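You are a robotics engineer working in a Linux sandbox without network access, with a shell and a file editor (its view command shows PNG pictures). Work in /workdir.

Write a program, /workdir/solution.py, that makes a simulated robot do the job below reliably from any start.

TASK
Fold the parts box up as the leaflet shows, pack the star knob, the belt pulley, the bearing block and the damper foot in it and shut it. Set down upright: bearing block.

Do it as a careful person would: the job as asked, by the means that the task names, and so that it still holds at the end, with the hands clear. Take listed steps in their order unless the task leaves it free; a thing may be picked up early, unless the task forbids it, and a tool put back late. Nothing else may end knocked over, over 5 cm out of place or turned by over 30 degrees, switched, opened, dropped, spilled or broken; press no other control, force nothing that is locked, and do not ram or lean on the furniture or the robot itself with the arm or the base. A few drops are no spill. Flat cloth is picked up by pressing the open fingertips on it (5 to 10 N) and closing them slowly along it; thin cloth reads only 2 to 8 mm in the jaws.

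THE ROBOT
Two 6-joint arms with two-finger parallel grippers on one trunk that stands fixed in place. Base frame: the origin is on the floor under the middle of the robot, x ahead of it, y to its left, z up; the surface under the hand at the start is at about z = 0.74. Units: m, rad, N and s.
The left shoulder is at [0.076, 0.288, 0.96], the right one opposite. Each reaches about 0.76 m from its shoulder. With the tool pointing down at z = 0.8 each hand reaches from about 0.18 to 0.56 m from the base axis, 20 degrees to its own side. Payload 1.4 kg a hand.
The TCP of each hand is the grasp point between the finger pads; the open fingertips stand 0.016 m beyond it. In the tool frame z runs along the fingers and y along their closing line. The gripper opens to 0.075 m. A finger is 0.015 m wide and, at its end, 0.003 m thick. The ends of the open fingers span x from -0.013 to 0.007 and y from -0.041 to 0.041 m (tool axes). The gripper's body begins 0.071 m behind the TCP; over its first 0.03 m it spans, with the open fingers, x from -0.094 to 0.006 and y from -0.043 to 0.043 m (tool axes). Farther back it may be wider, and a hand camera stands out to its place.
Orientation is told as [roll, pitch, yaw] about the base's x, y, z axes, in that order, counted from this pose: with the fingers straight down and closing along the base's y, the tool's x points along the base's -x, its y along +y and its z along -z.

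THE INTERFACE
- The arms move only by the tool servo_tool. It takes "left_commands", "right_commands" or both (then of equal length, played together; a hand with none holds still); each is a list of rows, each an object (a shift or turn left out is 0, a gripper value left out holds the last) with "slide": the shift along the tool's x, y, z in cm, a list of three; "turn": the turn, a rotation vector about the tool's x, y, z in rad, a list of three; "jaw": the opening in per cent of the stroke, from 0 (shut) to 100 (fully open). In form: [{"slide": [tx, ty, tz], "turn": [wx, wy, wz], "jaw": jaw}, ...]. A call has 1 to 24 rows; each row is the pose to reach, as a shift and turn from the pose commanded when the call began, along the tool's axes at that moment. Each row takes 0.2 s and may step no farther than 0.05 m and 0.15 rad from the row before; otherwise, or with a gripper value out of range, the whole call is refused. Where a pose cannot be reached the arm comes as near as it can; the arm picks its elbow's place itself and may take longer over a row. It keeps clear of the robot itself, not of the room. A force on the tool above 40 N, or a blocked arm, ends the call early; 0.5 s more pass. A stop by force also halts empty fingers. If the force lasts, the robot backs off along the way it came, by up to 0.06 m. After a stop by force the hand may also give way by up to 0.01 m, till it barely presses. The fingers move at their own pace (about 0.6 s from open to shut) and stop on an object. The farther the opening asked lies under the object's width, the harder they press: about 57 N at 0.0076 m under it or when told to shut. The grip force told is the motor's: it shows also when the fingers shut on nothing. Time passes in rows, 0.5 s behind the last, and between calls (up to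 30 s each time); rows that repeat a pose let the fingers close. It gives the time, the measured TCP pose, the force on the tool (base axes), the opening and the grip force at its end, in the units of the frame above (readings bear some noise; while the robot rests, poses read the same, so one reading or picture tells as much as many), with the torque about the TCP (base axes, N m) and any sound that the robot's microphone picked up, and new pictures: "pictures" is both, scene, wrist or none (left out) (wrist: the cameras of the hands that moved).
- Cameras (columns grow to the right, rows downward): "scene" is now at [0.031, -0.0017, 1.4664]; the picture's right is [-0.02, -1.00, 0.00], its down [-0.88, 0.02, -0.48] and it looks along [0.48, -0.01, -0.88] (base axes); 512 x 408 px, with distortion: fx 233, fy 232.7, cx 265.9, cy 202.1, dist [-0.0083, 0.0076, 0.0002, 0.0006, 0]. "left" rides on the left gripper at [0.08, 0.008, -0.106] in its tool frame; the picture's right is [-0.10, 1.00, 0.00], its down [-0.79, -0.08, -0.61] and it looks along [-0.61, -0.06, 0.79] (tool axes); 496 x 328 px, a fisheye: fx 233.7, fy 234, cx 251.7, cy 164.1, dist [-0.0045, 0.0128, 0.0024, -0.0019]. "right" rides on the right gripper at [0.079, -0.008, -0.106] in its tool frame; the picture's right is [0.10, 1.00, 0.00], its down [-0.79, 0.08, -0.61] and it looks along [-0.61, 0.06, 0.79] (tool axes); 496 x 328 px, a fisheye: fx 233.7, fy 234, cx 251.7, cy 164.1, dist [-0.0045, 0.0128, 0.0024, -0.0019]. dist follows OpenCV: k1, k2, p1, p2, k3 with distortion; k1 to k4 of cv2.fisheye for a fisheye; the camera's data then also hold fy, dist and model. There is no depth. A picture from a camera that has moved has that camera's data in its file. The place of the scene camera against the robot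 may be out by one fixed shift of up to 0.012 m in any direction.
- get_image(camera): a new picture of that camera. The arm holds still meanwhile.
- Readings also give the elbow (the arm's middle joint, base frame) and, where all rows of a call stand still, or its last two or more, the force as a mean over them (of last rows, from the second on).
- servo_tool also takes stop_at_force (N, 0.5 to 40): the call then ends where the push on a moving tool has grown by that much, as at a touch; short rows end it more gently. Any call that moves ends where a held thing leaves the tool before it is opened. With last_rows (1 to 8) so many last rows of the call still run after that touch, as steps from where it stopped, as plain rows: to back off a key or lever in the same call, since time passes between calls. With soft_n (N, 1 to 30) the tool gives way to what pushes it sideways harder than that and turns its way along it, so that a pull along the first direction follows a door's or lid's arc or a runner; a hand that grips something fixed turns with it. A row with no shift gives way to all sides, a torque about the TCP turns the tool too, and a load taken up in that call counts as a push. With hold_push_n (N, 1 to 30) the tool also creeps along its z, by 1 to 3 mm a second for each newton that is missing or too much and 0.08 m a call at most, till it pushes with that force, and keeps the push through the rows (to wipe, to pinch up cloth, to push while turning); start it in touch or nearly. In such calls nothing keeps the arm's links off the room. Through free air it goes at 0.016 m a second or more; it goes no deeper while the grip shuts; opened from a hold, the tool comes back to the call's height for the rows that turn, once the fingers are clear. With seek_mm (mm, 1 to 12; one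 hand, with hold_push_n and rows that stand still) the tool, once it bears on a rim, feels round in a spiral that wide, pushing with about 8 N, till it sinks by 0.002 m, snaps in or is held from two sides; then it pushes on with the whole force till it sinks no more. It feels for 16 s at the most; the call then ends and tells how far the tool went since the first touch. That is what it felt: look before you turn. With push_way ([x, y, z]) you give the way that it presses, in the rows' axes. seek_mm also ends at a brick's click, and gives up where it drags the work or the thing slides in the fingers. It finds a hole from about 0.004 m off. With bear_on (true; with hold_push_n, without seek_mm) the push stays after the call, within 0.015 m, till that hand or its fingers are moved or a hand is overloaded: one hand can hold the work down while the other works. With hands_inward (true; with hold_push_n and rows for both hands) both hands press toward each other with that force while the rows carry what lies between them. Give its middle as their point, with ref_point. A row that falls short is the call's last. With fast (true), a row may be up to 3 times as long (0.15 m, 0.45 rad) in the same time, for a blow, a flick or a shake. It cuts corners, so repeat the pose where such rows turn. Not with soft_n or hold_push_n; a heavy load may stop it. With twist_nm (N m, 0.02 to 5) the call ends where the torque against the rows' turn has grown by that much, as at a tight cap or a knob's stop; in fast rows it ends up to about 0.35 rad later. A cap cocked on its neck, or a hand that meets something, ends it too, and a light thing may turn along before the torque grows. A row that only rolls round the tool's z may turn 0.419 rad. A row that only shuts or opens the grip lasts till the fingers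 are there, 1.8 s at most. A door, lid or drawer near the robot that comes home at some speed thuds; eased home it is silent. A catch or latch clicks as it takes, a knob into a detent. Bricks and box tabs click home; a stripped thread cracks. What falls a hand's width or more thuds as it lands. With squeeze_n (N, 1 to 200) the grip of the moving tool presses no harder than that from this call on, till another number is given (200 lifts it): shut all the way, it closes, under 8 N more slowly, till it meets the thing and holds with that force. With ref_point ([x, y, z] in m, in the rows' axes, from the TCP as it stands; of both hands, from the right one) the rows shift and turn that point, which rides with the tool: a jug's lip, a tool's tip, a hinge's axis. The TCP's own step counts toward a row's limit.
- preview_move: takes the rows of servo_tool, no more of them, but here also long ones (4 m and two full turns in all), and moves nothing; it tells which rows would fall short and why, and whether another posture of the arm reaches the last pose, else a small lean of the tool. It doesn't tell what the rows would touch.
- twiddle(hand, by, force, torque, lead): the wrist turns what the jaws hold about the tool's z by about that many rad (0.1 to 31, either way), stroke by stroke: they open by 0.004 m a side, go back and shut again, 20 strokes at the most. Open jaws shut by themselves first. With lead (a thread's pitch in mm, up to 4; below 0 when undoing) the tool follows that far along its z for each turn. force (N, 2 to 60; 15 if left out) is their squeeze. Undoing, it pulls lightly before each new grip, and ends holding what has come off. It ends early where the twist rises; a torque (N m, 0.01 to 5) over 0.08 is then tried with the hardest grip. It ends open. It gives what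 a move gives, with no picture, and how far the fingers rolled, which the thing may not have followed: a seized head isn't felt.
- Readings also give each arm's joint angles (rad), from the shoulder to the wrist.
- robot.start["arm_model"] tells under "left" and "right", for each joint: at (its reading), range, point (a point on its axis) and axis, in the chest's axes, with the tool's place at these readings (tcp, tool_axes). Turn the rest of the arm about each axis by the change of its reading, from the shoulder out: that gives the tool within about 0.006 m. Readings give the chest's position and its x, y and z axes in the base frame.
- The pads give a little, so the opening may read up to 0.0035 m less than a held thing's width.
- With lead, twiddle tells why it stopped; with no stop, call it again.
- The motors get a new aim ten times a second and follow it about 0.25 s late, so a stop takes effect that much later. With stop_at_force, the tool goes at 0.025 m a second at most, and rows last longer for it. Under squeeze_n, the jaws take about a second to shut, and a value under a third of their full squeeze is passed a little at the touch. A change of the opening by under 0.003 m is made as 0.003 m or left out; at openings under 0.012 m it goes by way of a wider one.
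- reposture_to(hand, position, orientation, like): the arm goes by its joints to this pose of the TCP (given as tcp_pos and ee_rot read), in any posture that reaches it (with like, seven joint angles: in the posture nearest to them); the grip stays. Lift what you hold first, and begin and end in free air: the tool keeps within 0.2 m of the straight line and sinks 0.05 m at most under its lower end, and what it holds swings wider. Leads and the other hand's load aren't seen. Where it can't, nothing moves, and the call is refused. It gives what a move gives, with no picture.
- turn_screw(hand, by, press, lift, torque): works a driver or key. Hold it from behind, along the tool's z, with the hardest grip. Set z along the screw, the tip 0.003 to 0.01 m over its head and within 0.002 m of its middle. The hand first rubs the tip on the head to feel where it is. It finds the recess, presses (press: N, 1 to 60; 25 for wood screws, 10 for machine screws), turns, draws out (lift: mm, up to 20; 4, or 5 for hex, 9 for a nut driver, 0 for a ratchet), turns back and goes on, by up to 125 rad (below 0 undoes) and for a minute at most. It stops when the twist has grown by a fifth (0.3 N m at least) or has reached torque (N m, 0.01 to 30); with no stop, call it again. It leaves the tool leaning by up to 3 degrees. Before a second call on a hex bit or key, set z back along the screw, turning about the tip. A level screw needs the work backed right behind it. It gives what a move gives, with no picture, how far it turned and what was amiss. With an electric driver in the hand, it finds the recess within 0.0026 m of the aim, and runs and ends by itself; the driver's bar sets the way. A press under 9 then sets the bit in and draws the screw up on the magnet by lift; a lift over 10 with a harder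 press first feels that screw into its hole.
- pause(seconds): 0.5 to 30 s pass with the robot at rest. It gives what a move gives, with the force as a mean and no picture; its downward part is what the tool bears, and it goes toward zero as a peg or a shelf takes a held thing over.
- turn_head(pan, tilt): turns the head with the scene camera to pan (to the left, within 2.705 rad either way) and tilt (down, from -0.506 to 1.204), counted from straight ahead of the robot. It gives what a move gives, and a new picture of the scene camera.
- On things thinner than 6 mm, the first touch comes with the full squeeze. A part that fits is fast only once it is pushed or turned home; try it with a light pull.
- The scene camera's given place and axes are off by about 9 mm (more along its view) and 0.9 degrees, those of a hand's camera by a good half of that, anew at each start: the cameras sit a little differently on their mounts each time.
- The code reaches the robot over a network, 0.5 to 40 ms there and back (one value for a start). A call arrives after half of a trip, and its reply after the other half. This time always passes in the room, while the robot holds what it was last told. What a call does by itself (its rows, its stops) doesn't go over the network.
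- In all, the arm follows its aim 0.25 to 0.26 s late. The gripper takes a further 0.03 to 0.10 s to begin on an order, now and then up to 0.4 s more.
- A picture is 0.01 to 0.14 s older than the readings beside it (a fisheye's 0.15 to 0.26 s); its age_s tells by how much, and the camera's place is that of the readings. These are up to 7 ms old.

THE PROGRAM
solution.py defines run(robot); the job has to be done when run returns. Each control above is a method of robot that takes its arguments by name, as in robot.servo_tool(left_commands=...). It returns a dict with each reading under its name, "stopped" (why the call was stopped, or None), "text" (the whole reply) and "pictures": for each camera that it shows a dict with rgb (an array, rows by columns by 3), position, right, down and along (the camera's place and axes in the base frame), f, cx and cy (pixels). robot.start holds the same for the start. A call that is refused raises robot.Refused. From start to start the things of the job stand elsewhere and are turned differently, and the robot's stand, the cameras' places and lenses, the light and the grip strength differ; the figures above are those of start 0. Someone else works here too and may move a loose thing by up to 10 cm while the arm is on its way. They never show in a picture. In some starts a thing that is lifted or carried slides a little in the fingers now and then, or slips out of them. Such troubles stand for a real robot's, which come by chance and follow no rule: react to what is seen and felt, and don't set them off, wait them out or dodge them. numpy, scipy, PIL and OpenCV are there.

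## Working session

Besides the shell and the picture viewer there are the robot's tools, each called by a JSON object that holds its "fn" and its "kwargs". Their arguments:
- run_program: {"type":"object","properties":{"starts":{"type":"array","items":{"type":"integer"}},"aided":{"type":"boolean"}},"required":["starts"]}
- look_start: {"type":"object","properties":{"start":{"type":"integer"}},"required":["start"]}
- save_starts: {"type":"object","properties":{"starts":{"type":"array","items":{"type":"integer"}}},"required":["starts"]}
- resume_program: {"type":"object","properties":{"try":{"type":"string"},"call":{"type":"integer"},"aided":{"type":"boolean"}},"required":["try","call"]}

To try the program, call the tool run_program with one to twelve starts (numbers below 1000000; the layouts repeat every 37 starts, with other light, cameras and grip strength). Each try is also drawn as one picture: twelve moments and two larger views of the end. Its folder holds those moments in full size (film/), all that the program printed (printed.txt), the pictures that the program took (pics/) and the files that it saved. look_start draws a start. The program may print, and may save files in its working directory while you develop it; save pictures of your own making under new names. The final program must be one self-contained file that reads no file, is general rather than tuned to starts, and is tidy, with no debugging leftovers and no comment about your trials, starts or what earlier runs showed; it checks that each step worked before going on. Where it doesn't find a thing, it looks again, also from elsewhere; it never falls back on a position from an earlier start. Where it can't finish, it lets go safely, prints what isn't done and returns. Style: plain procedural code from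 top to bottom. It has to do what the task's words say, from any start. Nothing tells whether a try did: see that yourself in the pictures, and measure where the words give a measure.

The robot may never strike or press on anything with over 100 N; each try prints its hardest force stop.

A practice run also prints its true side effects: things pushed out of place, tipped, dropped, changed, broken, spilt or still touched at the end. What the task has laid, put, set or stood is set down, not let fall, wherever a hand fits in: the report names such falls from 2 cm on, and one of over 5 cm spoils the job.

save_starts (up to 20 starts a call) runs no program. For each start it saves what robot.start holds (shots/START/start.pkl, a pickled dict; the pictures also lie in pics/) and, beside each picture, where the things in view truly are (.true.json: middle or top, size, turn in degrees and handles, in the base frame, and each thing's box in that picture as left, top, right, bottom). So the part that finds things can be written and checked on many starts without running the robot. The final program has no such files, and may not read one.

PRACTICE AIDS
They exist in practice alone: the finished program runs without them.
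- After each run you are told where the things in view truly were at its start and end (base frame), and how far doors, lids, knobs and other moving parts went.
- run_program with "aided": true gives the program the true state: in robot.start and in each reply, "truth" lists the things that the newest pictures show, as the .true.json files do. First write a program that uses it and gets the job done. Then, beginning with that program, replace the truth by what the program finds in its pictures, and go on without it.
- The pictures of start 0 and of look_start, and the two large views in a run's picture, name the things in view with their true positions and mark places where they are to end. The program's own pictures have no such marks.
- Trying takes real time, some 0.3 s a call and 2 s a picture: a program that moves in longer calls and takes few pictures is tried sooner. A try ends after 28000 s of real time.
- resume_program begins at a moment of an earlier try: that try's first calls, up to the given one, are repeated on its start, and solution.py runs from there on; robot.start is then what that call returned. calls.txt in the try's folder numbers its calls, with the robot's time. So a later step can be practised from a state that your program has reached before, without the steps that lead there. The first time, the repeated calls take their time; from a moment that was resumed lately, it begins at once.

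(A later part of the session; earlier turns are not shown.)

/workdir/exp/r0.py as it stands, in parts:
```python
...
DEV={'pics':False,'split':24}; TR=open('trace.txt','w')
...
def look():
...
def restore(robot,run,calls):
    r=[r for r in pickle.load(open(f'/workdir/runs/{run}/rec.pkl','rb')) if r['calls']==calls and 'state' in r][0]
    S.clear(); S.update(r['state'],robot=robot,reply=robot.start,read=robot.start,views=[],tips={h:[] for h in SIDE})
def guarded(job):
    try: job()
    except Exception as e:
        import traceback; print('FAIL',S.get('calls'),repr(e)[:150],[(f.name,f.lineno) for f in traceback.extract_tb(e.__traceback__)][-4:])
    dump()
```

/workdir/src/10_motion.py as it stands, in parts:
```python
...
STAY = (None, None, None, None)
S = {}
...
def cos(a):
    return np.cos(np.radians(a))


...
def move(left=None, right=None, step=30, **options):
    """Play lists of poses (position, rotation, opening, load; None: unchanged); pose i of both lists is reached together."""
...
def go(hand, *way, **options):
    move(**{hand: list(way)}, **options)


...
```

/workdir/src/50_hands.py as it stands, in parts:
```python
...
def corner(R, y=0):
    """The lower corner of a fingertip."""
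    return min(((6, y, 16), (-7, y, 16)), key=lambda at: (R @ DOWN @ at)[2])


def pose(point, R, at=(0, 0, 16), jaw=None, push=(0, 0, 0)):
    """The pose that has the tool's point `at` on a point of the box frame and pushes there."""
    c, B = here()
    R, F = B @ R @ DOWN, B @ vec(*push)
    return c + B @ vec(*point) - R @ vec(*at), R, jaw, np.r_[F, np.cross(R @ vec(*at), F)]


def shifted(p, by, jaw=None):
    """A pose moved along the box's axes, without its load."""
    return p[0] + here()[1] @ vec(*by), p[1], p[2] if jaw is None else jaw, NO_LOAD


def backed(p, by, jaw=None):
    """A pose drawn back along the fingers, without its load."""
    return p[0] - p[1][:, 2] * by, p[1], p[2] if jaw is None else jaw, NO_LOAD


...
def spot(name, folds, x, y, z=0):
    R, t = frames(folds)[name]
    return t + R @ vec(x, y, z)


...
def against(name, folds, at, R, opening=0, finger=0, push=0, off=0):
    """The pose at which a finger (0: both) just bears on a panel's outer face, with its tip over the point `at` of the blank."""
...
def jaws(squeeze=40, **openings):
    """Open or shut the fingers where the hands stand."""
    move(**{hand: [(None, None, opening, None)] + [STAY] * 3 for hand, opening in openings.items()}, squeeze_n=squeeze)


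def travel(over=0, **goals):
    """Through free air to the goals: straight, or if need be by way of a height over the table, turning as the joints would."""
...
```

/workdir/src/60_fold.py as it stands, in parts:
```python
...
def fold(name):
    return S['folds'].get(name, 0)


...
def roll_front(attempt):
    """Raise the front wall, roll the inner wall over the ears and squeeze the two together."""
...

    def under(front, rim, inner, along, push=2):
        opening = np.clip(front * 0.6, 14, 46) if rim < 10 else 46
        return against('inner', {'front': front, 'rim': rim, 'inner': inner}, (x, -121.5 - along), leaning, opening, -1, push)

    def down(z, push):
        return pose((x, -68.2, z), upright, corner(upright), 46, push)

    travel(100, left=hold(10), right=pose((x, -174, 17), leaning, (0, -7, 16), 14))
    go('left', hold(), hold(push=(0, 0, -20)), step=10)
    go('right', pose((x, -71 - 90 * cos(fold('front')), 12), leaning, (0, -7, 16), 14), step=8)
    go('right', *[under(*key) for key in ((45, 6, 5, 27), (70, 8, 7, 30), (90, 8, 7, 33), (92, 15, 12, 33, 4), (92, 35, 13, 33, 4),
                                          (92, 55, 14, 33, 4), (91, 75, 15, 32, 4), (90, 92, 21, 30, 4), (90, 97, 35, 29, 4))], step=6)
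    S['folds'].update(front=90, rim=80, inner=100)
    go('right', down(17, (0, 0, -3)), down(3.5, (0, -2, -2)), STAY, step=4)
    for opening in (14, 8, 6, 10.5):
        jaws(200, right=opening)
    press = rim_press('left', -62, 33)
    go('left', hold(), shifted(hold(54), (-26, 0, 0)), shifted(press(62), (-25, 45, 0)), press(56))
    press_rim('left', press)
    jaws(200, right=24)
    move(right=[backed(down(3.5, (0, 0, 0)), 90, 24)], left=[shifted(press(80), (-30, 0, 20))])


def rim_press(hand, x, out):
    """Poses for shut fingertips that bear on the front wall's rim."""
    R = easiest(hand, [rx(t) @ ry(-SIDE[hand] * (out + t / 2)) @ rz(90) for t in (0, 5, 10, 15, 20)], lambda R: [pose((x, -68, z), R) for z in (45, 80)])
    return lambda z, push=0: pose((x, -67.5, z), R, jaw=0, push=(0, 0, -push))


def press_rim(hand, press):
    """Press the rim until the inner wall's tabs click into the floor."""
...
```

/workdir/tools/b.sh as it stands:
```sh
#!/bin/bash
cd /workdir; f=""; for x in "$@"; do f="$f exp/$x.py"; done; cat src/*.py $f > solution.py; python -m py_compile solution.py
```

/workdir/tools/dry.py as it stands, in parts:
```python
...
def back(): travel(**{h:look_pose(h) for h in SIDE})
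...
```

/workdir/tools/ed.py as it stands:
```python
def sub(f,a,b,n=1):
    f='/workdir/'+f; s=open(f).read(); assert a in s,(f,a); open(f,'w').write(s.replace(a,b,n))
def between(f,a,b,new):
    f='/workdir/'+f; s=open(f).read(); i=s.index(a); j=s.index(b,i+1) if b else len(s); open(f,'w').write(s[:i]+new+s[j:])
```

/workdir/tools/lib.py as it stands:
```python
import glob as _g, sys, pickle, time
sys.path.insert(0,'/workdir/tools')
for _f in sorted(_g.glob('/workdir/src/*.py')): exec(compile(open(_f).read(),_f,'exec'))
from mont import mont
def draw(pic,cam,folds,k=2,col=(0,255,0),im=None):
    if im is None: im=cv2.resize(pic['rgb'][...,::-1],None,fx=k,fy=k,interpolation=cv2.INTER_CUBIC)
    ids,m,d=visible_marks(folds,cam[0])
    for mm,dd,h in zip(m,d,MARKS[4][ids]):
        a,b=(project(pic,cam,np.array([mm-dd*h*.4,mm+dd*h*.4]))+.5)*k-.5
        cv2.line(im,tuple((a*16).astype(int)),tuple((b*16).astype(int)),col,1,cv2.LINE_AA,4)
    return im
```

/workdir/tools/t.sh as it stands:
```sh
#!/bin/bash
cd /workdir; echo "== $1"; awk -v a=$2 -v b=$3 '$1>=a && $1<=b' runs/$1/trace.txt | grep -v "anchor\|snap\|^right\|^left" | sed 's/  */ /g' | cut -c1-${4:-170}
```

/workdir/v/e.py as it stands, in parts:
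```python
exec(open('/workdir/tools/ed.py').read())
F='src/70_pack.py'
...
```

```bash
cd /workdir; cat runs/082_start2/printed.txt | cut -c1-1500; tools/t.sh 082_start26 95 150
```

```text
miss r 2; miss l 0; miss l 1; miss l 2; miss l 3; drag [-74  14 -14]; drag [-19  10   0]; miss l 5; err [ 6.8 -9.6 -1.8] edge 193 taken -42
87:; 98:RS13; 109:RS18 LS12; 118:LS86 LFE-12 LBE-12; 127:RS86 RFE-13 RBE-13; 136:RS80 RFE84; 145:LS77 LFE85; 158:LS86 FW21; 181:RS86 FW52 WT39 IW70 d[-12 -41  -1]; 191:; 210:RS66 FW12 WT55 IW116 d[-6 -1 -1]; 229:WT32 IW66 d[-6 -1 -1]; FAIL 229 Trouble('front wall did not come about') [('job', 1863), ('fold_walls', 1760), ('bring_about', 1829), ('bring_about', 1746)]
== 082_start26
95 fold_side:17 RS146 RFE-27 RBE-26 
96 fold_side:18 R[108,5,79] e0,1,-0 F-3,3,-1 g30 RS85 RFE-11 RBE-11 
97 fold_side:19 L[-36,6,70] e3,2,2 F0,2,-1 g0 
98 travel<look:1 L[-65,-24,143] e1,2,1 F0,3,-1 g74 R[85,-47,125] e-2,-1,1 F-3,2,-1 g75 
100 travel<fold_front_ear:14 L[-28,31,10] e0,0,-1 F1,-1,1 g0 R[124,-104,83] e0,1,1 F0,0,-1 g0 
101 fold_front_ear:15 L[-28,31,3] e0,-1,-2 F-4,3,14 g0 
102 travel<sweep_ear:3 R[124,-104,8] e1,1,0 F1,1,2 g0 
103 sweep_ear:4 R[64,-39,33] e0,1,-1 F-4,1,0 g0 RS79 RFE146 
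104 sweep_ear:5 
105 sweep_ear:6 R[51,-92,90] e-1,0,1 F1,1,-1 g0 RFE86 
106 fold_front_ear:17 L[-28,31,70] e2,1,1 F1,1,-3 g0 
107 travel<look:1 L[-65,-24,143] e1,0,1 F0,2,0 g75 R[85,-47,125] e0,2,1 F-2,1,-1 g75 
109 travel<fold_front_ear:14 L[-123,-104,83] e1,0,-1 F-1,2,-1 g0 R[28,30,13] e0,1,0 F5,-4,1 g0 
110 fold_front_ear:15 R[28,30,6] e2,-2,-5 F5,-4,20 g0 
111 travel<sweep_ear:3 L[-123,-104,8] e-1,4,2 F0,-1,1 g0 
112 sweep_ear:4 L[-63,-39,33] e0,-1,-1 F0,-1,2 g0 LS80 LFE144 
113 sweep_ear:5 
114 sweep_ear:6 L[-52,-93,90] e1,1,0 F0,1,-2 g0 LFE84 
115 fold_front_ear:17 R[28,30,73] e0,1,1 F-3,4,-2 g0 
116 travel<look:1 L[-65,-24,143] e1,0,0 F2,-3,-1 g75 R[85,-47,125] e0,-1,-0 F0,0,-1 g75 
118 travel<crease_front:2 R[421,-82,174] e0,-1,2 F-1,3,-0 g75 
119 travel<take_wall:8 L[-85,-42,60] e0,0,0 F0,1,1 g26 
120 settle<take_wall:9 L[-85,-42,60] e1,0,0 F0,1,1 g26 
121 take_wall:10 L[-85,-42,10] e-1,0,-1 F1,0,1 g26 
122 jaws<take_wall:11 L[-85,-42,10] e-1,-1,-1 F0,0,2 g2 LS87 LW1 
123 slide_box:3 L[-85,-42,10] e1,1,0 F-1,-3,1 g2 box d1,2,1 
124 crease_front:6 L[-85,-60,32] e0,2,1 F-1,2,2 g2 FW44 WT4 IW2 box d3,-27,1 t50 
125 crease_front:7 box d3,-27,1 t50 
126 crease_front:8 L[-85,-42,11] e0,0,0 F1,-4,1 g2 FW22 WT1 box d0,2,1 t1 
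127 jaws<leave_wall:1 L[-85,-42,11] e0,0,0 F0,1,-0 g26 box d0,2,1 
128 leave_wall:2 L[-85,-42,65] e0,0,-0 F0,0,-1 g26 box d0,2,1 
129 travel<look:1 L[-65,-25,143] e0,1,1 F-1,3,0 g75 R[73,-41,134] e-2,-1,2 F1,-1,1 g75 box d0,2,1 
131 travel<roll_front:14 L[-34,36,12] e0,2,-1 F0,0,2 g0 R[38,-181,16] e-3,1,3 F1,0,1 g14 
132 roll_front:15 L[-34,36,5] e-1,-1,-3 F-1,1,22 g0 
133 roll_front:16 R[38,-162,11] e-2,-7,2 F4,-5,1 g14 FW19 
134 roll_front:17 R[37,-67,73] e0,-2,-0 F5,-7,4 g45 LS84 RFE98 LFE107 FW92 WT27 IW12 
135 roll_front:17 R[37,-64,24] e-9,5,9 F2,0,10 g46 RS81 RFE93 LFE92 WT25 IW89 
136 roll_front:20 R[34,-68,7] e-4,-2,-0 F-3,3,4 g46 RFE86 LFE84 FW62 IW60 
137 jaws<roll_front:22 R[34,-68,7] e-3,-3,-0 F-4,3,5 g34 FW65 WT20 IW62 
138 jaws<roll_front:22 R[34,-68,7] e-3,-3,-0 F-3,3,6 g34 
139 jaws<roll_front:22 R[34,-68,7] e-3,-3,-0 F-4,2,5 g34 
140 jaws<roll_front:22 R[34,-68,7] e-3,-3,0 F0,0,1 g34 
141 roll_front:24 L[-62,-67,56] e-5,16,-2 F-4,6,2 g0 box d0,-1,2 
142 settle<press_rim:2 L[-62,-67,56] e-3,13,-3 F-5,6,4 g0 box d-1,-2,2 
143 press_rim:3 L[-62,-67,46] e-16,4,-24 F0,-1,2 g0 LS71 LFE81 FW64 box d-1,-2,2 
144 press_rim:4 box d-1,-2,2 
145 press_rim:5 L[-62,-67,80] e-2,3,-5 F-1,3,-2 g0 RS78 RFE82 LFE79 WT24 IW35 box d-5,3,1 t9 
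146 jaws<roll_front:26 R[34,-68,7] e5,-8,17 F1,-1,1 g24 RS68 RFE76 LFE84 FW55 WT11 IW32 box d-5,10,5 
147 roll_front:27 L[-92,-68,100] e4,-6,-0 F0,0,1 g0 R[80,-68,84] e-2,0,1 F-5,4,-1 g24 RFE72 FW50 box d24,17,3 
148 travel<look:1 L[-65,-24,143] e2,-8,-1 F0,-2,-0 g74 R[85,-47,125] e0,2,0 F-2,3,0 g75 box d24,17,3 
150 travel<straighten:4 R[389,-149,174] e1,1,2 F-1,2,-0 g75 
```

```bash
cd /workdir; for x in "082_start2 158 181" "082_start32 130 149" "082_start16 142 161"; do set -- $x; tools/t.sh $1 $2 $3 | grep -v "travel\|settle" ; done; for s in 22 10; do echo == $s; grep "roll_front\|press_rim" runs/082_start$s/trace.txt | sed 's/  */ /g' | cut -c1-170; done
```

```text
== 082_start2
160 roll_front:15 L[-34,36,5] e-2,-3,-3 F-1,0,24 g0 
161 roll_front:16 R[35,-162,11] e-2,-7,-0 F3,-3,2 g14 FW19 
162 roll_front:17 R[33,-67,72] e-1,-2,1 F2,-4,5 g45 LS84 RFE96 LFE102 FW91 WT27 IW13 
163 roll_front:17 R[33,-64,24] e-5,1,2 F0,2,7 g46 RS85 RFE94 LFE94 WT57 IW72 
164 roll_front:20 R[30,-68,6] e-7,6,2 F0,0,3 g46 LS86 RFE89 LFE89 FW87 WT59 IW83 
165 jaws<roll_front:22 R[30,-68,6] e-9,3,1 F0,1,0 g14 RS88 LS88 FW90 WT60 IW112 STOP stopped in row 4 (right hand): the held thing left the tool; the comma 
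166 jaws<roll_front:22 L[-34,36,5] e0,-2,-0 F0,-1,5 g0 R[30,-68,6] e-8,3,0 F0,1,-0 g14 STOP stopped in row 3 (right hand): the held thing left the tool; the comma 
167 jaws<roll_front:22 L[-34,36,5] e-1,-3,-3 F-1,-1,24 g0 R[30,-68,6] e-5,2,2 F-4,5,-2 g14 IW113 
168 jaws<roll_front:22 R[30,-68,6] e-5,0,1 F-1,1,0 g8 IW119 
169 jaws<roll_front:22 R[30,-68,6] e-4,1,1 F-3,2,-1 g9 
170 jaws<roll_front:22 R[30,-68,6] e-2,1,1 F-2,1,-1 g11 WT57 
171 roll_front:24 L[-62,-68,56] e1,0,-1 F1,1,0 g0 box d3,-2,0 
173 press_rim:3 L[-62,-67,46] e-1,-3,-2 F-6,0,28 g0 WT70 IW109 box d4,-2,0 
174 press_rim:4 box d4,-2,0 
175 press_rim:5 L[-62,-68,80] e1,-1,1 F0,2,-2 g0 box d4,-2,0 
176 jaws<roll_front:26 R[30,-68,6] e1,-3,-0 F-2,2,1 g24 WT57 IW104 box d4,-8,-1 
177 roll_front:27 L[-92,-68,100] e0,0,1 F0,1,-2 g0 R[72,-68,86] e1,0,1 F-2,1,-1 g24 box d44,-11,2 t15 
== 082_start32
132 roll_front:15 L[-34,36,5] e-4,-4,-3 F-2,-1,23 g0 
133 roll_front:16 R[35,-161,11] e1,-8,-2 F1,-4,1 g14 FW20 
134 roll_front:17 R[33,-67,72] e-1,-3,-1 F4,-5,4 g46 LS84 RFE96 LFE103 FW92 WT28 IW13 
135 roll_front:17 R[33,-64,24] e-8,6,6 F1,2,10 g46 RS81 RFE93 LFE92 WT26 IW91 
136 roll_front:20 R[30,-68,6] e-5,11,2 F1,2,3 g46 RS83 RFE89 LFE89 FW86 WT30 IW94 
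137 jaws<roll_front:22 R[30,-68,6] e-5,3,1 F-1,5,0 g37 FW89 WT6 IW120 box d3,-6,-3 
138 jaws<roll_front:22 R[30,-68,6] e-5,3,1 F0,5,1 g36 IW122 box d3,-6,-3 
139 jaws<roll_front:22 R[30,-68,6] e-5,3,1 F1,4,0 g36 RS84 WT3 IW124 box d4,-6,-3 
140 jaws<roll_front:22 R[30,-68,6] e-5,2,1 F1,5,1 g36 IW126 box d4,-6,-3 
141 roll_front:24 L[-62,-68,56] e0,1,-1 F0,3,-1 g0 LS86 WT-1 IW131 box d2,-10,-2 t1 
143 press_rim:3 L[-62,-68,46] e-11,15,-19 F2,2,7 g0 RS86 box d1,-17,-1 t1 
144 press_rim:4 box d0,-17,-1 
145 press_rim:5 L[-62,-68,80] e-2,0,-1 F0,0,-1 g0 box d0,-17,-1 
146 jaws<roll_front:26 R[30,-68,6] e-4,-7,-0 F-2,2,4 g34 box d1,-17,-1 
147 roll_front:27 L[-92,-67,100] e-2,0,1 F0,3,-1 g0 R[72,-68,86] e0,-5,-1 F-1,1,-1 g34 box d47,-16,-2 t2 
== 082_start16
144 roll_front:15 L[-34,36,5] e-1,-4,-4 F-3,0,22 g0 
145 roll_front:16 R[35,-161,11] e0,-9,-3 F2,-5,3 g14 FW20 
146 roll_front:17 R[33,-67,72] e1,-4,-3 F2,-5,4 g45 LS84 RFE94 LFE94 FW91 WT30 IW12 
147 roll_front:17 R[33,-64,24] e-3,-1,-1 F1,0,8 g45 RS91 LS91 WT98 IW31 
148 roll_front:20 R[30,-68,6] e-2,4,-1 F1,2,4 g45 RFE92 LFE92 IW50 
149 jaws<roll_front:22 R[30,-68,6] e-2,2,-2 F2,-1,4 g16 LS88 RFE90 LFE90 FW89 WT74 IW97 
150 jaws<roll_front:22 R[30,-68,6] e-1,0,-2 F0,1,6 g9 WT70 IW110 
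151 jaws<roll_front:22 R[30,-68,6] e-1,0,-2 F0,1,5 g9 
152 jaws<roll_front:22 R[30,-68,6] e-2,1,-1 F1,-1,1 g11 IW108 
153 roll_front:24 L[-62,-68,56] e1,2,1 F1,3,-2 g0 
155 press_rim:3 L[-62,-67,46] e-1,-5,-3 F-3,1,25 g0 
156 press_rim:4 
157 press_rim:5 L[-62,-68,80] e1,-3,-0 F0,0,-2 g0 
158 jaws<roll_front:26 R[30,-68,6] e-2,0,-0 F-1,1,1 g24 IW92 box d1,-5,-1 
159 roll_front:27 L[-92,-68,100] e0,-2,0 F1,-3,-0 g0 R[72,-68,86] e1,-2,-3 F-2,2,-1 g24 box d45,-12,2 t14 
== 22
181 travel<roll_front:14 L[-34,36,12] e0,0,3 F-1,-1,1 g0 R[35,-181,16] e0,-2,1 F0,0,1 g14 
182 roll_front:15 L[-34,36,5] e-2,-3,-3 F-1,-2,20 g0 
183 roll_front:16 R[35,-164,11] e-1,-7,-0 F3,-4,1 g14 
184 roll_front:17 R[33,-67,72] e1,-3,0 F3,-5,5 g45 LS82 RFE104 LFE112 FW93 WT23 IW12 
185 roll_front:17 R[33,-64,24] e-1,-1,13 F9,-6,28 g45 RS84 LS84 RFE106 LFE106 WT49 IW48 
186 roll_front:20 R[30,-68,6] e-2,5,1 F-1,3,2 g46 RS86 LS86 RFE89 LFE89 FW87 WT57 IW87 
187 jaws<roll_front:22 R[30,-68,6] e-2,1,1 F-1,-1,0 g16 RS88 LS88 FW90 WT58 IW113 STOP stopped in row 3 (right hand): the held thing left the tool; the comma 
188 jaws<roll_front:22 L[-34,36,5] e-2,-3,-4 F-1,-1,24 g0 R[30,-68,6] e-2,-1,-0 F2,-1,4 g13 IW116 
189 jaws<roll_front:22 R[30,-68,6] e-2,-2,0 F-2,3,5 g9 IW119 
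190 jaws<roll_front:22 R[30,-68,6] e-2,-3,-0 F3,-2,4 g9 
191 jaws<roll_front:22 R[30,-68,6] e-2,-1,1 F2,-1,0 g10 
192 roll_front:24 L[-62,-68,56] e-1,0,-3 F-1,3,-1 g0 
193 settle<press_rim:2 L[-62,-68,56] e1,0,1 F0,1,-1 g0 
194 press_rim:3 L[-62,-67,46] e-1,1,-2 F-2,0,22 g0 WT81 IW99 click, click 
195 press_rim:4 
196 press_rim:5 L[-62,-67,80] e2,-1,3 F0,0,-1 g0 
197 jaws<roll_front:26 R[30,-68,6] e-3,-3,1 F-2,2,2 g24 
198 roll_front:27 L[-92,-67,100] e0,0,2 F-1,4,-1 g0 R[72,-68,86] e1,-1,-1 F-4,3,-1 g24 box d2,-2,0 
== 10
183 travel<roll_front:14 L[-34,36,12] e-1,-3,2 F0,1,1 g0 R[35,-181,16] e-2,-1,1 F0,-1,1 g14 
184 roll_front:15 L[-34,36,5] e-1,-5,-3 F-3,1,20 g0 
185 roll_front:16 R[35,-161,11] e0,-7,-2 F3,-4,2 g14 FW20 
186 roll_front:17 R[33,-67,72] e0,-3,-0 F4,-6,5 g44 LS83 RFE101 LFE108 FW92 WT24 IW13 
187 roll_front:17 R[33,-64,24] e-3,2,12 F7,-3,23 g45 RS83 LFE101 WT36 IW71 
188 roll_front:20 R[30,-68,6] e-1,4,-1 F0,2,2 g45 RS86 LS86 RFE89 LFE89 FW88 WT58 IW88 
189 jaws<roll_front:22 R[30,-68,6] e-1,1,-2 F2,-2,4 g15 FW90 IW113 
190 jaws<roll_front:22 R[30,-68,6] e-1,-1,-1 F1,0,5 g9 RS88 LS88 WT60 IW119 
191 jaws<roll_front:22 R[30,-68,6] e-1,-2,-1 F-2,3,5 g9 
192 jaws<roll_front:22 R[30,-68,6] e-1,-2,-1 F-1,2,3 g9 
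193 roll_front:24 L[-62,-68,56] e0,0,-0 F0,2,-2 g0 
194 settle<press_rim:2 L[-62,-68,56] e0,-1,-0 F0,2,-1 g0 
195 press_rim:3 L[-62,-67,46] e-1,0,-3 F-5,1,25 g0 WT82 IW97 click, click 
196 press_rim:4 
197 press_rim:5 L[-62,-68,80] e1,1,2 F0,1,-1 g0 
198 jaws<roll_front:26 R[30,-68,6] e-1,-6,-1 F-1,2,6 g24 
199 roll_front:27 L[-92,-67,100] e0,0,1 F0,0,-2 g0 R[72,-68,86] e1,-2,-4 F-4,3,-0 g24 box d4,-4,1 
```

```bash
cd /workdir; for s in 2 26 22 10 32 16; do echo "$s: $(cut -c1-420 runs/082_start$s/printed.txt | tail -n +2 | head -1)"; done;  for s in 2 26 22 10 32 12; do echo "$s: $(cut -c1-420 runs/081_start$s/printed.txt | tail -n +2| head -1)"; done
```

```text
2: 87:; 98:RS13; 109:RS18 LS12; 118:LS86 LFE-12 LBE-12; 127:RS86 RFE-13 RBE-13; 136:RS80 RFE84; 145:LS77 LFE85; 158:LS86 FW21; 181:RS86 FW52 WT39 IW70 d[-12 -41  -1]; 191:; 210:RS66 FW12 WT55 IW116 d[-6 -1 -1]; 229:WT32 IW66 d[-6 -1 -1]; FAIL 229 Trouble('front wall did not come about') [('job', 1863), ('fold_walls', 1760), ('bring_about', 1829), ('bring_about', 1746)]
26: 59:; 70:RS13; 81:RS18 LS12; 90:LS86 LFE-13 LBE-13; 99:RS85 RFE-11 RBE-11; 108:RS79 RFE86; 117:LS80 LFE84; 130:LS86 FW21; 149:RS69 LS72 RFE72 FW50 WT11 IW32 d[ 17 -24   3]; 159:LS86 LBE-9; 178:RS77 RFE56 FW16 WT16 IW44 d[43 -4  3]; 188:; 207:RS83 RFE74 d[-5  0 -1]; FAIL 207 Trouble('front wall did not come about') [('job', 1863), ('fold_walls', 1760), ('bring_about', 1829), ('bring_about', 1746)]
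22: 100:; 111:RS13; 122:RS18 LS12; 131:LS84 LFE-9 LBE-9; 140:RS86 RFE-12 RBE-12; 149:RFE5; 158:RS78 RFE86; 167:LS77 LFE82; 180:LS85 FW16; 202:RS89 LS89 LFE90 FW89 WT80 IW99; 217:RFE90 LBE87; 232:RBE85; 277:LW60; 294:bel l-20 [-1  1] ; 309:sta l-20 [-2  1] ; 327:dam l36 [ 0 -5] ; 342:bea l12 [-2 -2] ; 344:RW63; 354:BW38; 381:LID38 FL64 d[-43  69 -52]; 
10: 102:; 113:RS13; 124:RS18 LS12; 133:LS85 LFE-11 LBE-11; 142:RS86 RFE-12 RBE-12; 151:RS78 RFE84; 160:LFE2 d[ 7 -4  3]; 169:LS76 LFE83; 182:LS85 FW22; 201:RS89 LS89 RFE90 LFE90 FW89 WT83 IW96; 216:LBE85; 231:RBE85; 276:LW61; 293:bel l20 [-2 -4] ; 308:sta l36 [-4 -1] ; 323:dam l0 [-3 -4] ; 338:bea l28 [-2 -2] ; 340:BW39 RW62; 350:; 377:BW55 LID38 FL68 d[-51  70 -53]; 
32: 58:; 69:RS13; 80:RS17 LS12; 89:LS89 LFE-24 LBE-24; 98:RS85 RFE-11 RBE-11; 107:RS78 RFE84; 117:LS78 LFE82; 130:LS87 FW22; 149:RS85 FW50 WT6 IW79 d[ -5 -49  -1]; 159:LFE86; 178:RS79 LS82 LFE82 FW14 WT12 IW92 d[  2 -11   2]; 197:LS89 LFE75 WT8 IW81; FAIL 197 Trouble('front wall did not come about') [('job', 1863), ('fold_walls', 1760), ('bring_about', 1829), ('bring_about', 1746)]
16: 59:; 70:RS7; 81:RS14; 92:RS18 LS11; 101:LS86 LFE-13 LBE-13; 110:RS89 RFE-28 RBE-28; 120:RS84 RFE85; 129:LS77 LFE85; 142:LS86 FW22; 161:RS90 FW52 WT53 IW63 d[-16 -45   1]; 171:; 190:RS86 FW10 WT83 IW102 d[-6 -1 -1]; 209:RS78 LS78 IW98; FAIL 209 Trouble('front wall did not come about') [('job', 1863), ('fold_walls', 1760), ('bring_about', 1829), ('bring_about', 1746)]
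2: 67:; 78:RS14; 89:RS18 LS12; 98:LS87 LFE-17 LBE-17; 107:RS88 RFE-19 RBE-19; 116:RFE83; 125:LFE81; 138:FW17; front wall: a pose was out of reach
26: 59:; 70:RS13; 81:RS18 LS12; 90:LS91 LFE-34 LBE-34; 99:RS85 RFE-11 RBE-11; 108:RS92 RFE-33 RBE-33; 118:RFE77; 128:LFE76; 137:; 146:; 159:RS84 LS87 FW22; 174:RS88 RFE85 LFE85 FW51 WT31 IW69 d[ 1 -5  2]; 189:RS81 LS80 RFE80 LFE78 FW10 WT43 IW136; 195:RBE-24 d[ -2 -12   2]; 201:LS76 RFE85; 207:; FAIL 207 Trouble('tabs did not come about') [('job', 1573), ('fold_walls', 1486), ('bring_about', 1554), ('bring_about', 1471)]
22: 93:; 104:RS13; 115:RS18 LS12; 124:LS86 LFE-13 LBE-13; 133:LS94 LFE-39 LBE-39; 142:RS34; 151:RS89 RFE-28 RBE-28; 161:RFE82; 171:LFE63; 180:; 189:LFE94; 202:LS87 LFE75 FW20; 217:RFE86 LFE87 FW51 WT50 IW62; 232:RS73 FW11 WT79 IW98; 238:RS80 LS80 RFE82 LFE82 d[  0 -14   0]; 244:RS86 LFE64 WT83 IW102; 250:; 266:RFE86 LFE68 LBE88; 282:RFE82 RBE79 FW7 d[-3 -5  0]; 326:RS78 LFE79 LW65; 
10: 100:; 111:RS13; 122:RS18 LS12; 131:LS91 LFE-33 LBE-33; 140:RS88 RFE-19 RBE-20; 149:RFE78; 159:LFE68; 168:; 177:; 190:RS84 LS86 FW18; front wall: stopped in row 5 (right hand): the held thing left the tool; the commanded pose is now the measured one
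32: 65:; 76:RS13; 87:RS18 LS12; 96:LS87 LFE-18 LBE-18; 105:RS86 RFE-13 RBE-13; 114:RS92 RFE-33 RBE-33; 124:RFE74; 133:RFE84; 142:LFE84; 155:RS88 FW22; 170:RFE90 LFE90 FW90 WT76 IW103; 176:WT91 IW88; 191:LBE88; 207:RBE79; 251:LS92 RBE84 BW34 LID21 LW61 RW58 d[   5 -110   69]; 
12: 61:; 72:RS13; 83:RS18 LS12; 92:LS89 LFE-27 LBE-27; 101:RS88 RFE-24 RBE-24; 111:RFE82; 121:LFE79; 134:FW22; 152:RFE90 LFE90 FW90 WT74 IW105; 158:WT90 IW89; 174:LBE87; 190:RBE80; 234:RBE85 RW61; 
```

```bash
cd /workdir; cat tools/ed.py; cat tools/dry.py
```

```text
def sub(f,a,b,n=1):
    f='/workdir/'+f; s=open(f).read(); assert a in s,(f,a); open(f,'w').write(s.replace(a,b,n))
def between(f,a,b,new):
    f='/workdir/'+f; s=open(f).read(); i=s.index(a); j=s.index(b,i+1) if b else len(s); open(f,'w').write(s[:i]+new+s[j:])
exec(open('/workdir/tools/lib.py').read())
import inspect
SL,SX,SBOX=pickle.load(open('/workdir/v/spheres.pkl','rb'))
def spheres(hand,q):
    s,d=SIDE[hand],np.degrees(q); base=rz(-s*d[0])
    o=vec(60,300*s,960)+base@vec(20,0,0); R1=base@ry(d[1]); e=o+R1@vec(0,0,264); R2=base@ry(d[1]+d[2]); w=e+R2@vec(-60,0,245)
    R3=base@ry(d[1]+d[2]+d[3]); w2=w+R3@vec(0,0,74); R4=R3@rx(s*(90-d[4])); p,R=pose_for(hand,q)
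    return np.array([o,e,w,w2,p])[SL]+np.einsum('sij,sj->si',np.array([R1,R2,R3,R4,R])[SL],SX[:,:3])
def grid(*a): return np.stack(np.meshgrid(*a),-1).reshape(-1,3)
BODY=np.vstack([grid(np.linspace(-94,6,7),np.linspace(-45,45,7),[-71]),grid(np.linspace(-94,6,7),[-55,55],[-85,-110]),grid([-94,6],np.linspace(-45,45,5),[-90,-110]),grid([30,65,102],[-20,0,20],[-95,-130])])
def hand_points(opening,h0=6):
    h,u,v=[a.ravel() for a in np.meshgrid(np.arange(h0,86,7),np.linspace(0,1,5),[0,1])]
    return np.vstack([BODY]+[np.stack([6-u*(13+h),s*(opening/2+v*(2.6+0.27*h)),16-h],1) for s in (1,-1)])
def panel_gap(pts,folds):
    best=(99,'')
    for n,(R,t) in frames(folds).items():
        if n in DRY.get('skip',()) or (abs(R[2,2]-1)<1e-6 and abs(t[2])<1e-6): continue
        a=(pts-t)@R; o=np.array(PANELS[n][3],float)
        if n=='inner': o=o[[0,1,10,11]]
        way=unit(np.roll(o,-1,0)-o); d=a[:,None,:2]-o
        out=np.maximum(-(way[:,0]*d[...,1]-way[:,1]*d[...,0]).min(1),0)
        best=min(best,(np.hypot(out,a[:,2]-1.5).min()-1.5,n))
    return best
def margins(poses,moving,folds=None,free=False):
    m={}; sp={}; c,B=here()
    for h,(p,R,j,load) in poses.items():
        q,_=joints_for(h,p,R); k=h[0]; sp[h]=spheres(h,q+give(h,q,load))
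        if h not in moving: continue
        lim=np.minimum(q-LIMITS[:,0],LIMITS[:,1]-q); lim[2]=9
        m[k+'q%d'%(lim.argmin()+1)]=np.degrees(lim.min())*2-10
        w=p-R@vec(44,0,166.3)-vec(60,300*SIDE[h],960); ph=q[1:4].sum()
        m[k+'reach']=516.2-np.hypot(np.hypot(*w[:2])-20-74*np.sin(ph),w[2]-74*np.cos(ph))-15
        m[k+'plate']=(norm(sp[h]-np.clip(sp[h],[-300,-500,SBOX[1]],[SBOX[0],500,SBOX[2]]))-SX[:,3])[2:].min()-8
        if DRY.get('why') and m[k+'plate']<-5: print(h,np.round(p),np.round(np.degrees(q)),(norm(sp[h]-np.clip(sp[h],[-300,-500,SBOX[1]],[SBOX[0],500,SBOX[2]]))-SX[:,3])[2:].argmin()+2,round(m[k+'plate']),round(room(h,[(p,R)]),2)); DRY['why']-=1
        m[k+'table']=min((p+BODY@R.T)[:,2].min(),(spheres(h,q)[:,2]-SX[:,3])[:21].min())-TABLE-20
        pts=p+hand_points(j or 0,0)@R.T
        m[k+'tray']=np.maximum(pts[:,1]-S['taken'],pts[:,2]-np.where(pts[:,1]>S['taken']-15,754,775)).min()-5
        m[k+'easel']=np.maximum(S.get('easel',600)+np.maximum(pts[:,2]-740,0)*.2-pts[:,0],230-pts[:,1]).min()
        if folds is not None:
            g,n=panel_gap((p+hand_points(j or 0,0 if free else DRY.get('h0',40))@R.T-c)@B,folds); m[k+':'+n]=(g-4)*3 if free or g>0 else (g-4)*3-100*0
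    m['arms']=(norm(sp['left'][:,None]-sp['right'])-SX[:,3][:,None]-SX[:,3]).min()-12
    return m
DRY={'rows':{},'now':{},'out':{},'time':0,'panels':True}
_command=command
def command(hand,p,R,opening,load):
    DRY['rows'].setdefault(hand,[]).append((p,R,opening,load)); S['aim'][hand],S['jaw'][hand],S['load'][hand]=joints_for(hand,p,R)[0],opening,load
    return p,R,opening
def call(name,**a):
    DRY['time']+=a.get('seconds',0)+.5
    if name=='servo_tool':
        st=inspect.stack(0); free=any(f.function=='travel' for f in st)
        f=next(f for f in st[1:] if f.function not in('back','move','go','travel','jaws','settle','play'))
        rows=DRY['rows']; n=len(next(iter(rows.values()))); DRY['time']+=n*.2
        for i in range(n):
            for h in rows: DRY['now'][h]=rows[h][i]
            if i%2 and i<n-1: continue
            for k,v in margins(DRY['now'],rows,S['folds'] if DRY['panels'] else None,free).items():
                if v<DRY['out'].get(k,(999,))[0]: DRY['out'][k]=(round(v),f.lineno if 'src' in f.filename else 0)
        DRY['rows']={}
    return {'stopped':None,'text':''}
gap=lambda h:6; straighten=lambda g:0; flat_place=flat_place if len(sys.argv)>1 and sys.argv[1].isdigit() else lambda:work_place('flat')
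read_joints=lambda h:S['aim'][h]
def reset(taken,edge,stage,folds={},off=(0,0,0),at=None):
    S.clear(); S.update(taken=taken,edge=edge,folds=dict(folds),heard='',views=[]); S.update({k:{} for k in('aim','sent','load','trim','lag','jaw','cal')})
    S['places']=[work_place(stage)+off]
    for h in SIDE: S['cal'][h]=np.zeros(15)
    for h in SIDE:
        p=(at or look_pose)(h); rest_at(h,joints_for(h,*p[:2])[0]); S['jaw'][h]=75; DRY['now'][h]=(p[0],p[1],75,NO_LOAD)
    DRY['out']={}; DRY['time']=0
def back(): travel(**{h:look_pose(h) for h in SIDE})
F1={"left side":86,"left front ear":-15,"left back ear":-15}; F2={**F1,"right side":86,"right front ear":-15,"right back ear":-15}
F3={**F2,'left front ear':84,'right front ear':84}; F4={**F3,'front':90,'rim':90,'inner':90}; F5={**F4,'left back ear':85,'right back ear':85}
F6={**F5,'back':45,'left wing':65,'right wing':65,'flap':63}
STAGES={'cr':('flat',{},lambda:crease_side(1,0)),'cl':('flat',{'right side':18},lambda:crease_side(-1,0)),'ls':('flat',{'left side':18,'right side':18},lambda:fold_side(-1,0)),'rs':('flat',{**F1,'right side':18},lambda:fold_side(1,0)),'re':('flat',F2,lambda:fold_front_ear(1,0)),'le':('flat',{**F2,'right front ear':84},lambda:fold_front_ear(-1,0)),
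 'crease':('flat',F3,lambda:crease_front(0)),'roll':('front',{**F3,'front':22},lambda:roll_front(0)),'seat':('front',F4,lambda:seat_front(0)),
 'lb':('front',F4,lambda:fold_back_ear(-1,0)),'rb':('lid',{**F4,'left back ear':85},lambda:fold_back_ear(1,0)),'lid':('lid',F5,lambda:fold_lid(0)),'shut':('shut',F6,lambda:shut_lid(0))}
CASES=[(-150,219),(-100,276),(-45,195),(0,192),(39,336),(60,225),(108,270),(105,190)]
def trial(name,case,off=(0,0,0),ret=True):
    st,f,fn=STAGES[name]; reset(*case,st,f,off); fn()
    if ret: back()
    return sorted((v,k) for k,v in DRY['out'].items())
def report(names,cases=CASES,lim=10,off=(0,0,0)):
    for name in names:
        W={}
        for c in cases:
            for (v,l),k in trial(name,c,off):
                if v<lim and (':' not in k or '-p' in sys.argv): W.setdefault((k,l),[]).append(f'{c[0]}:{v}')
        print(name,'%.0fs'%DRY['time'],' | '.join(f'{k}@{l} '+(' '.join(v) if len(v)<len(cases) else 'all '+v[0]+' '+v[-2]) for (k,l),v in W.items()))
if __name__=='__main__': report([a for a in sys.argv[1:] if a!='-p'] or STAGES)
```

```bash
cd /workdir
python - <<'E'
exec(open('/workdir/tools/ed.py').read())
between('src/60_fold.py',"    def under(front, rim, inner, along, push=2):","def rim_press(",'''    def under(front, rim, inner, along, push=2):
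        opening = np.clip(front * 0.6, 14, 46) if rim < 10 else 46 - rim / 18
        return against('inner', {'front': front, 'rim': rim, 'inner': inner}, (x, -121.5 - along), leaning, opening, -1, push)

    def closing(angle):
        _, y, z = spot('inner', {'front': 90, 'rim': 90, 'inner': angle}, 0, -149)
        return pose((x, y, z), upright, corner(upright, -(y + 74.5) / 2), y + 74.5, (0, 0, -2 - 5 * cos(angle)))

    def down(z, push=0):
        return pose((x, -68.2, z), upright, corner(upright), None, (0, 0, -push))

    travel(100, left=hold(10), right=pose((x, -174, 17), leaning, (0, -7, 16), 14))
    go('left', hold(), hold(push=(0, 0, -20)), step=10)
    go('right', pose((x, -71 - 90 * cos(fold('front')), 12), leaning, (0, -7, 16), 14), step=8)
    go('right', *[under(*key) for key in ((45, 6, 5, 27), (70, 8, 7, 30), (88, 8, 7, 33), (90, 15, 12, 33, 4), (90, 35, 13, 33, 4),
                                          (90, 55, 14, 31, 4), (90, 75, 15, 28, 5))], step=6)
    S['folds'].update(front=90, rim=80, inner=100)
    go('right', *[closing(a) for a in (12, 25, 38, 50, 62, 74, 84)], step=5, squeeze_n=200)
    jaws(200, right=8)
    go('right', down(12, 10), down(8, 20), STAY, down(8), step=4)
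    press = rim_press('left', -62, 33)
    go('left', hold(), shifted(hold(54), (-26, 0, 0)), shifted(press(62), (-25, 45, 0)), press(56))
    press_rim('left', press)
    jaws(200, right=24)
    move(right=[backed(down(8), 90, 24)], left=[shifted(press(80), (-30, 0, 20))])


''')
sub('src/60_fold.py',"pose((x, -67.5, z), R, jaw=0","pose((x, -65.5, z), R, jaw=0")
E
cat > exp/s2.py <<'E'
def run(robot):
    restore(robot,'082_start26',130); DEV['split']=4
    guarded(lambda:(roll_front(0),look()))
E
tools/b.sh r0 s2; python tools/dry.py roll -p
```

```text
roll 37s r:right front ear@185 -150:-16 -100:-16 -45:-16 0:-16 39:-16 60:-16 | r:rim@185 all -150:-3 108:-6 | arms@187 -150:8 -100:8 -45:8 0:8 39:8 60:8 | r:front@185 108:-15 105:-15 | rplate@177 108:5 105:5 | rreach@183 108:8
```

{"fn": "resume_program", "kwargs": {"try": "082_start26", "call": 130, "aided": true}}

```text
start 26: the program ran to its end; ended at 384 s after 44 calls; force stops 0; side effects: none; picture: runs/083_start26/film.png
truly, at the start (base frame, m): parts box middle [0.417, 0.265, 0.741], turned -94.0 degrees; star knob middle [0.544, 0.052, 0.756], turned 179.0 degrees; parts box inside top [0.419, 0.265, 0.743], turned -94.0 degrees; belt pulley middle [0.472, 0.053, 0.755], turned 179.0 degrees; bearing block middle [0.542, -0.046, 0.758], turned -91.0 degrees; damper foot middle [0.47, -0.045, 0.756], turned 179.0 degrees; parts box front wall middle [0.324, 0.272, 0.741], turned to -0.0 degrees (shut 90.0, open 0.0); parts box wall top middle [0.3, 0.273, 0.741], turned to -0.0 degrees (shut 90.0, open 0.0); parts box inner wall middle [0.275, 0.275, 0.741], turned to -0.0 degrees (shut 90.0, open 0.0); parts box right front ear middle [0.315, 0.164, 0.741], turned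 to -0.0 degrees (shut 90.0, open 0.0); parts box right side middle [0.41, 0.157, 0.741], turned to 0.0 degrees (shut 90.0, open 0.0); parts box left front ear middle [0.33, 0.379, 0.741], turned to -0.0 degrees (shut 90.0, open 0.0); blue t-shirt middle [0.488, -0.249, 0.777], its own corners (two of the hem, then the upper outer ends) [[0.464, -0.278, 0.745], [0.475, -0.219, 0.745], [0.458, -0.16, 0.745], [0.534, -0.295, 0.745]], the middle of its top edge [0.502, -0.222, 0.804], 19% lying open; parts box left side middle [0.425, 0.373, 0.741], turned to 0.0 degrees (shut 90.0, open 0.0); shirt basket middle [0.48, -0.24, 0.77], turned -90.0 degrees; parts box back wall middle [0.511, 0.258, 0.741], turned to -0.0 degrees (shut 90.0, open 0.0)
truly, at the end (base frame, m): parts box middle [0.42, 0.176, 0.749], turned -81.0 degrees; star knob middle [0.544, 0.052, 0.756], turned 179.0 degrees; parts box inside top [0.422, 0.177, 0.751], turned -81.0 degrees; belt pulley middle [0.472, 0.053, 0.755], turned 179.0 degrees; bearing block middle [0.542, -0.046, 0.758], turned -91.0 degrees; damper foot middle [0.47, -0.045, 0.756], turned 179.0 degrees; parts box inner wall middle [0.341, 0.168, 0.797], turned to 70.3 degrees (shut 90.0, open 0.0); parts box right front ear middle [0.36, 0.107, 0.778], turned to 86.0 degrees (shut 90.0, open 0.0); parts box right side middle [0.433, 0.091, 0.778], turned to 85.2 degrees (shut 90.0, open 0.0); parts box wall top middle [0.322, 0.164, 0.786], turned to 36.3 degrees (shut 90.0, open 0.0); parts box front wall middle [0.336, 0.165, 0.766], turned to 51.7 degrees (shut 90.0, open 0.0); parts box left side middle [0.406, 0.265, 0.763], turned to 85.9 degrees (shut 90.0, open 0.0); parts box left front ear middle [0.34, 0.228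, 0.767], turned to 84.4 degrees (shut 90.0, open 0.0); parts box left back ear middle [0.496, 0.284, 0.763], turned to -12.7 degrees (shut 90.0, open 0.0); parts box right back ear middle [0.525, 0.101, 0.778], turned to -10.5 degrees (shut 90.0, open 0.0); parts box back wall middle [0.512, 0.191, 0.75], turned to 0.3 degrees (shut 90.0, open 0.0)
truly, parts that move: parts box front wall turns from 90 (shut) to 0 (open) degrees: -0 at the start, -0 to 92 on the way, 51.7 at the end; parts box wall top turns from 90 (shut) to 0 (open) degrees: -0 at the start, -0 to 65.3 on the way, 36.3 at the end; parts box inner wall turns from 90 (shut) to 0 (open) degrees: -0 at the start, -0 to 122.6 on the way, 70.3 at the end; parts box right front ear turns from 90 (shut) to 0 (open) degrees: -0 at the start, -26.6 to 146.5 on the way, 86 at the end; parts box right side turns from 90 (shut) to 0 (open) degrees: 0 at the start, 0 to 145.6 on the way, 85.2 at the end; parts box left front ear turns from 90 (shut) to 0 (open) degrees: -0 at the start, -28.9 to 143.9 on the way, 84.4 at the end; parts box left side turns from 90 (shut) to 0 (open) degrees: 0 at the start, 0 to 146.8 on the way, 85.9 at the end; parts box back wall turns from 90 (shut) to 0 (open) degrees: -0 at the start, -0.8 to 10.6 on the way, 0.3 at the end
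174:RS85 LS86 FW52 WT36 IW70 d[-15 -46   8];
```

```bash
cd /workdir; tools/t.sh 083_start26 130 175 | grep -v "travel"; ls runs/083_start26 runs/083_start26/film
```

```text
== 083_start26
136 roll_front:19 L[-34,36,5] e0,-1,-3 F-2,1,20 g0 
137 roll_front:20 R[38,-162,11] e-2,-7,-1 F4,-5,2 g14 FW20 
138 roll_front:21 R[38,-155,32] e-2,-6,1 F-3,-1,0 g22 FW33 WT4 
139 roll_front:21 R[38,-145,52] e-2,0,2 F-2,-2,-2 g29 FW46 WT7 IW6 
140 roll_front:21 R[38,-127,68] e-2,2,2 F4,-3,0 g39 LS85 FW61 WT8 IW7 
141 roll_front:21 R[37,-108,78] e0,1,1 F3,-3,-0 g43 LFE87 FW74 
142 roll_front:21 R[37,-87,81] e0,1,0 F4,-5,-1 g46 RFE91 LFE90 FW90 
143 roll_front:21 R[37,-69,74] e1,-1,0 F4,-6,3 g46 RFE97 LFE106 WT26 IW13 
144 roll_front:21 R[37,-59,57] e0,0,2 F1,-2,7 g42 RFE100 LFE108 FW92 WT44 IW24 
145 roll_front:21 R[38,-58,48] e0,0,0 F3,-3,7 g43 RS80 LFE104 IW48 
146 roll_front:24 R[34,-57,37] e1,0,-2 F0,0,6 g34 RS83 RFE93 LFE93 WT37 IW86 
147 roll_front:24 R[34,-63,24] e-1,2,6 F2,-1,2 g23 RS85 RFE91 LFE91 FW90 IW107 STOP stopped in row 4 (right hand): the held thing left the tool; the comma 
148 roll_front:24 L[-34,36,5] e2,0,-0 F-1,0,4 g0 R[34,-65,22] e-1,4,8 F0,-1,2 g22 STOP stopped in row 1 (right hand): the held thing left the tool; the comma 
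149 roll_front:24 L[-34,36,5] e0,-1,-3 F-1,-1,21 g0 R[34,-65,22] e-1,1,3 F1,0,8 g20 WT41 IW113 
150 roll_front:24 L[-34,36,5] e2,0,-1 F-1,-1,7 g0 R[34,-67,20] e-2,1,5 F1,1,1 g13 RS87 LS87 WT46 IW123 STOP stopped in row 1 (right hand): the held thing left the tool; t
151 roll_front:24 L[-34,36,5] e0,-1,-3 F0,-2,18 g0 R[34,-67,20] e-1,1,2 F0,1,8 g13 WT47 
152 jaws<roll_front:25 R[34,-67,20] e-1,-1,1 F0,0,5 g9 WT55 
153 roll_front:26 R[34,-68,11] e3,-4,-3 F4,-1,28 g9 WT59 IW120 
154 roll_front:26 R[34,-68,11] e-2,0,7 F8,-4,12 g9 
155 roll_front:28 L[-47,36,31] e-1,0,-4 F-1,0,-1 g0 
156 roll_front:28 L[-70,14,58] e0,-1,-3 F-1,1,2 g0 
157 roll_front:28 L[-84,-14,61] e-2,0,-2 F1,-4,0 g0 
158 roll_front:28 L[-62,-66,56] e-1,0,-2 F-2,3,-1 g0 
159 settle<press_rim:2 L[-62,-66,56] e0,-1,0 F-1,2,-1 g0 
160 press_rim:3 L[-62,-65,46] e-1,0,0 F-7,2,18 g0 
161 press_rim:3 L[-62,-65,46] e-1,-2,-1 F-6,1,28 g0 WT62 IW117 
162 press_rim:4 WT65 IW115 
163 press_rim:5 L[-62,-66,47] e2,-1,2 F-1,-2,3 g0 
164 press_rim:5 L[-62,-66,80] e3,1,1 F0,0,-1 g0 
165 jaws<roll_front:30 R[34,-68,11] e-4,1,10 F-2,0,1 g24 RFE89 LFE89 FW88 WT53 IW103 box d0,-4,-1 
166 roll_front:31 L[-92,-65,100] e1,-1,0 F0,0,-2 g0 R[80,-68,88] e2,0,-3 F-4,4,-1 g24 WT50 IW101 box d42,-19,6 t12 
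runs/083_start26:
calls.txt
film
film.png
pics
printed.txt
rec.pkl
solution.py
trace.txt

runs/083_start26/film:
00_0s.png
01_20s.png
02_53s.png
03_77s.png
04_92s.png
05_122s.png
06_150s.png
07_192s.png
08_229s.png
09_271s.png
10_339s.png
11_384s.png
```

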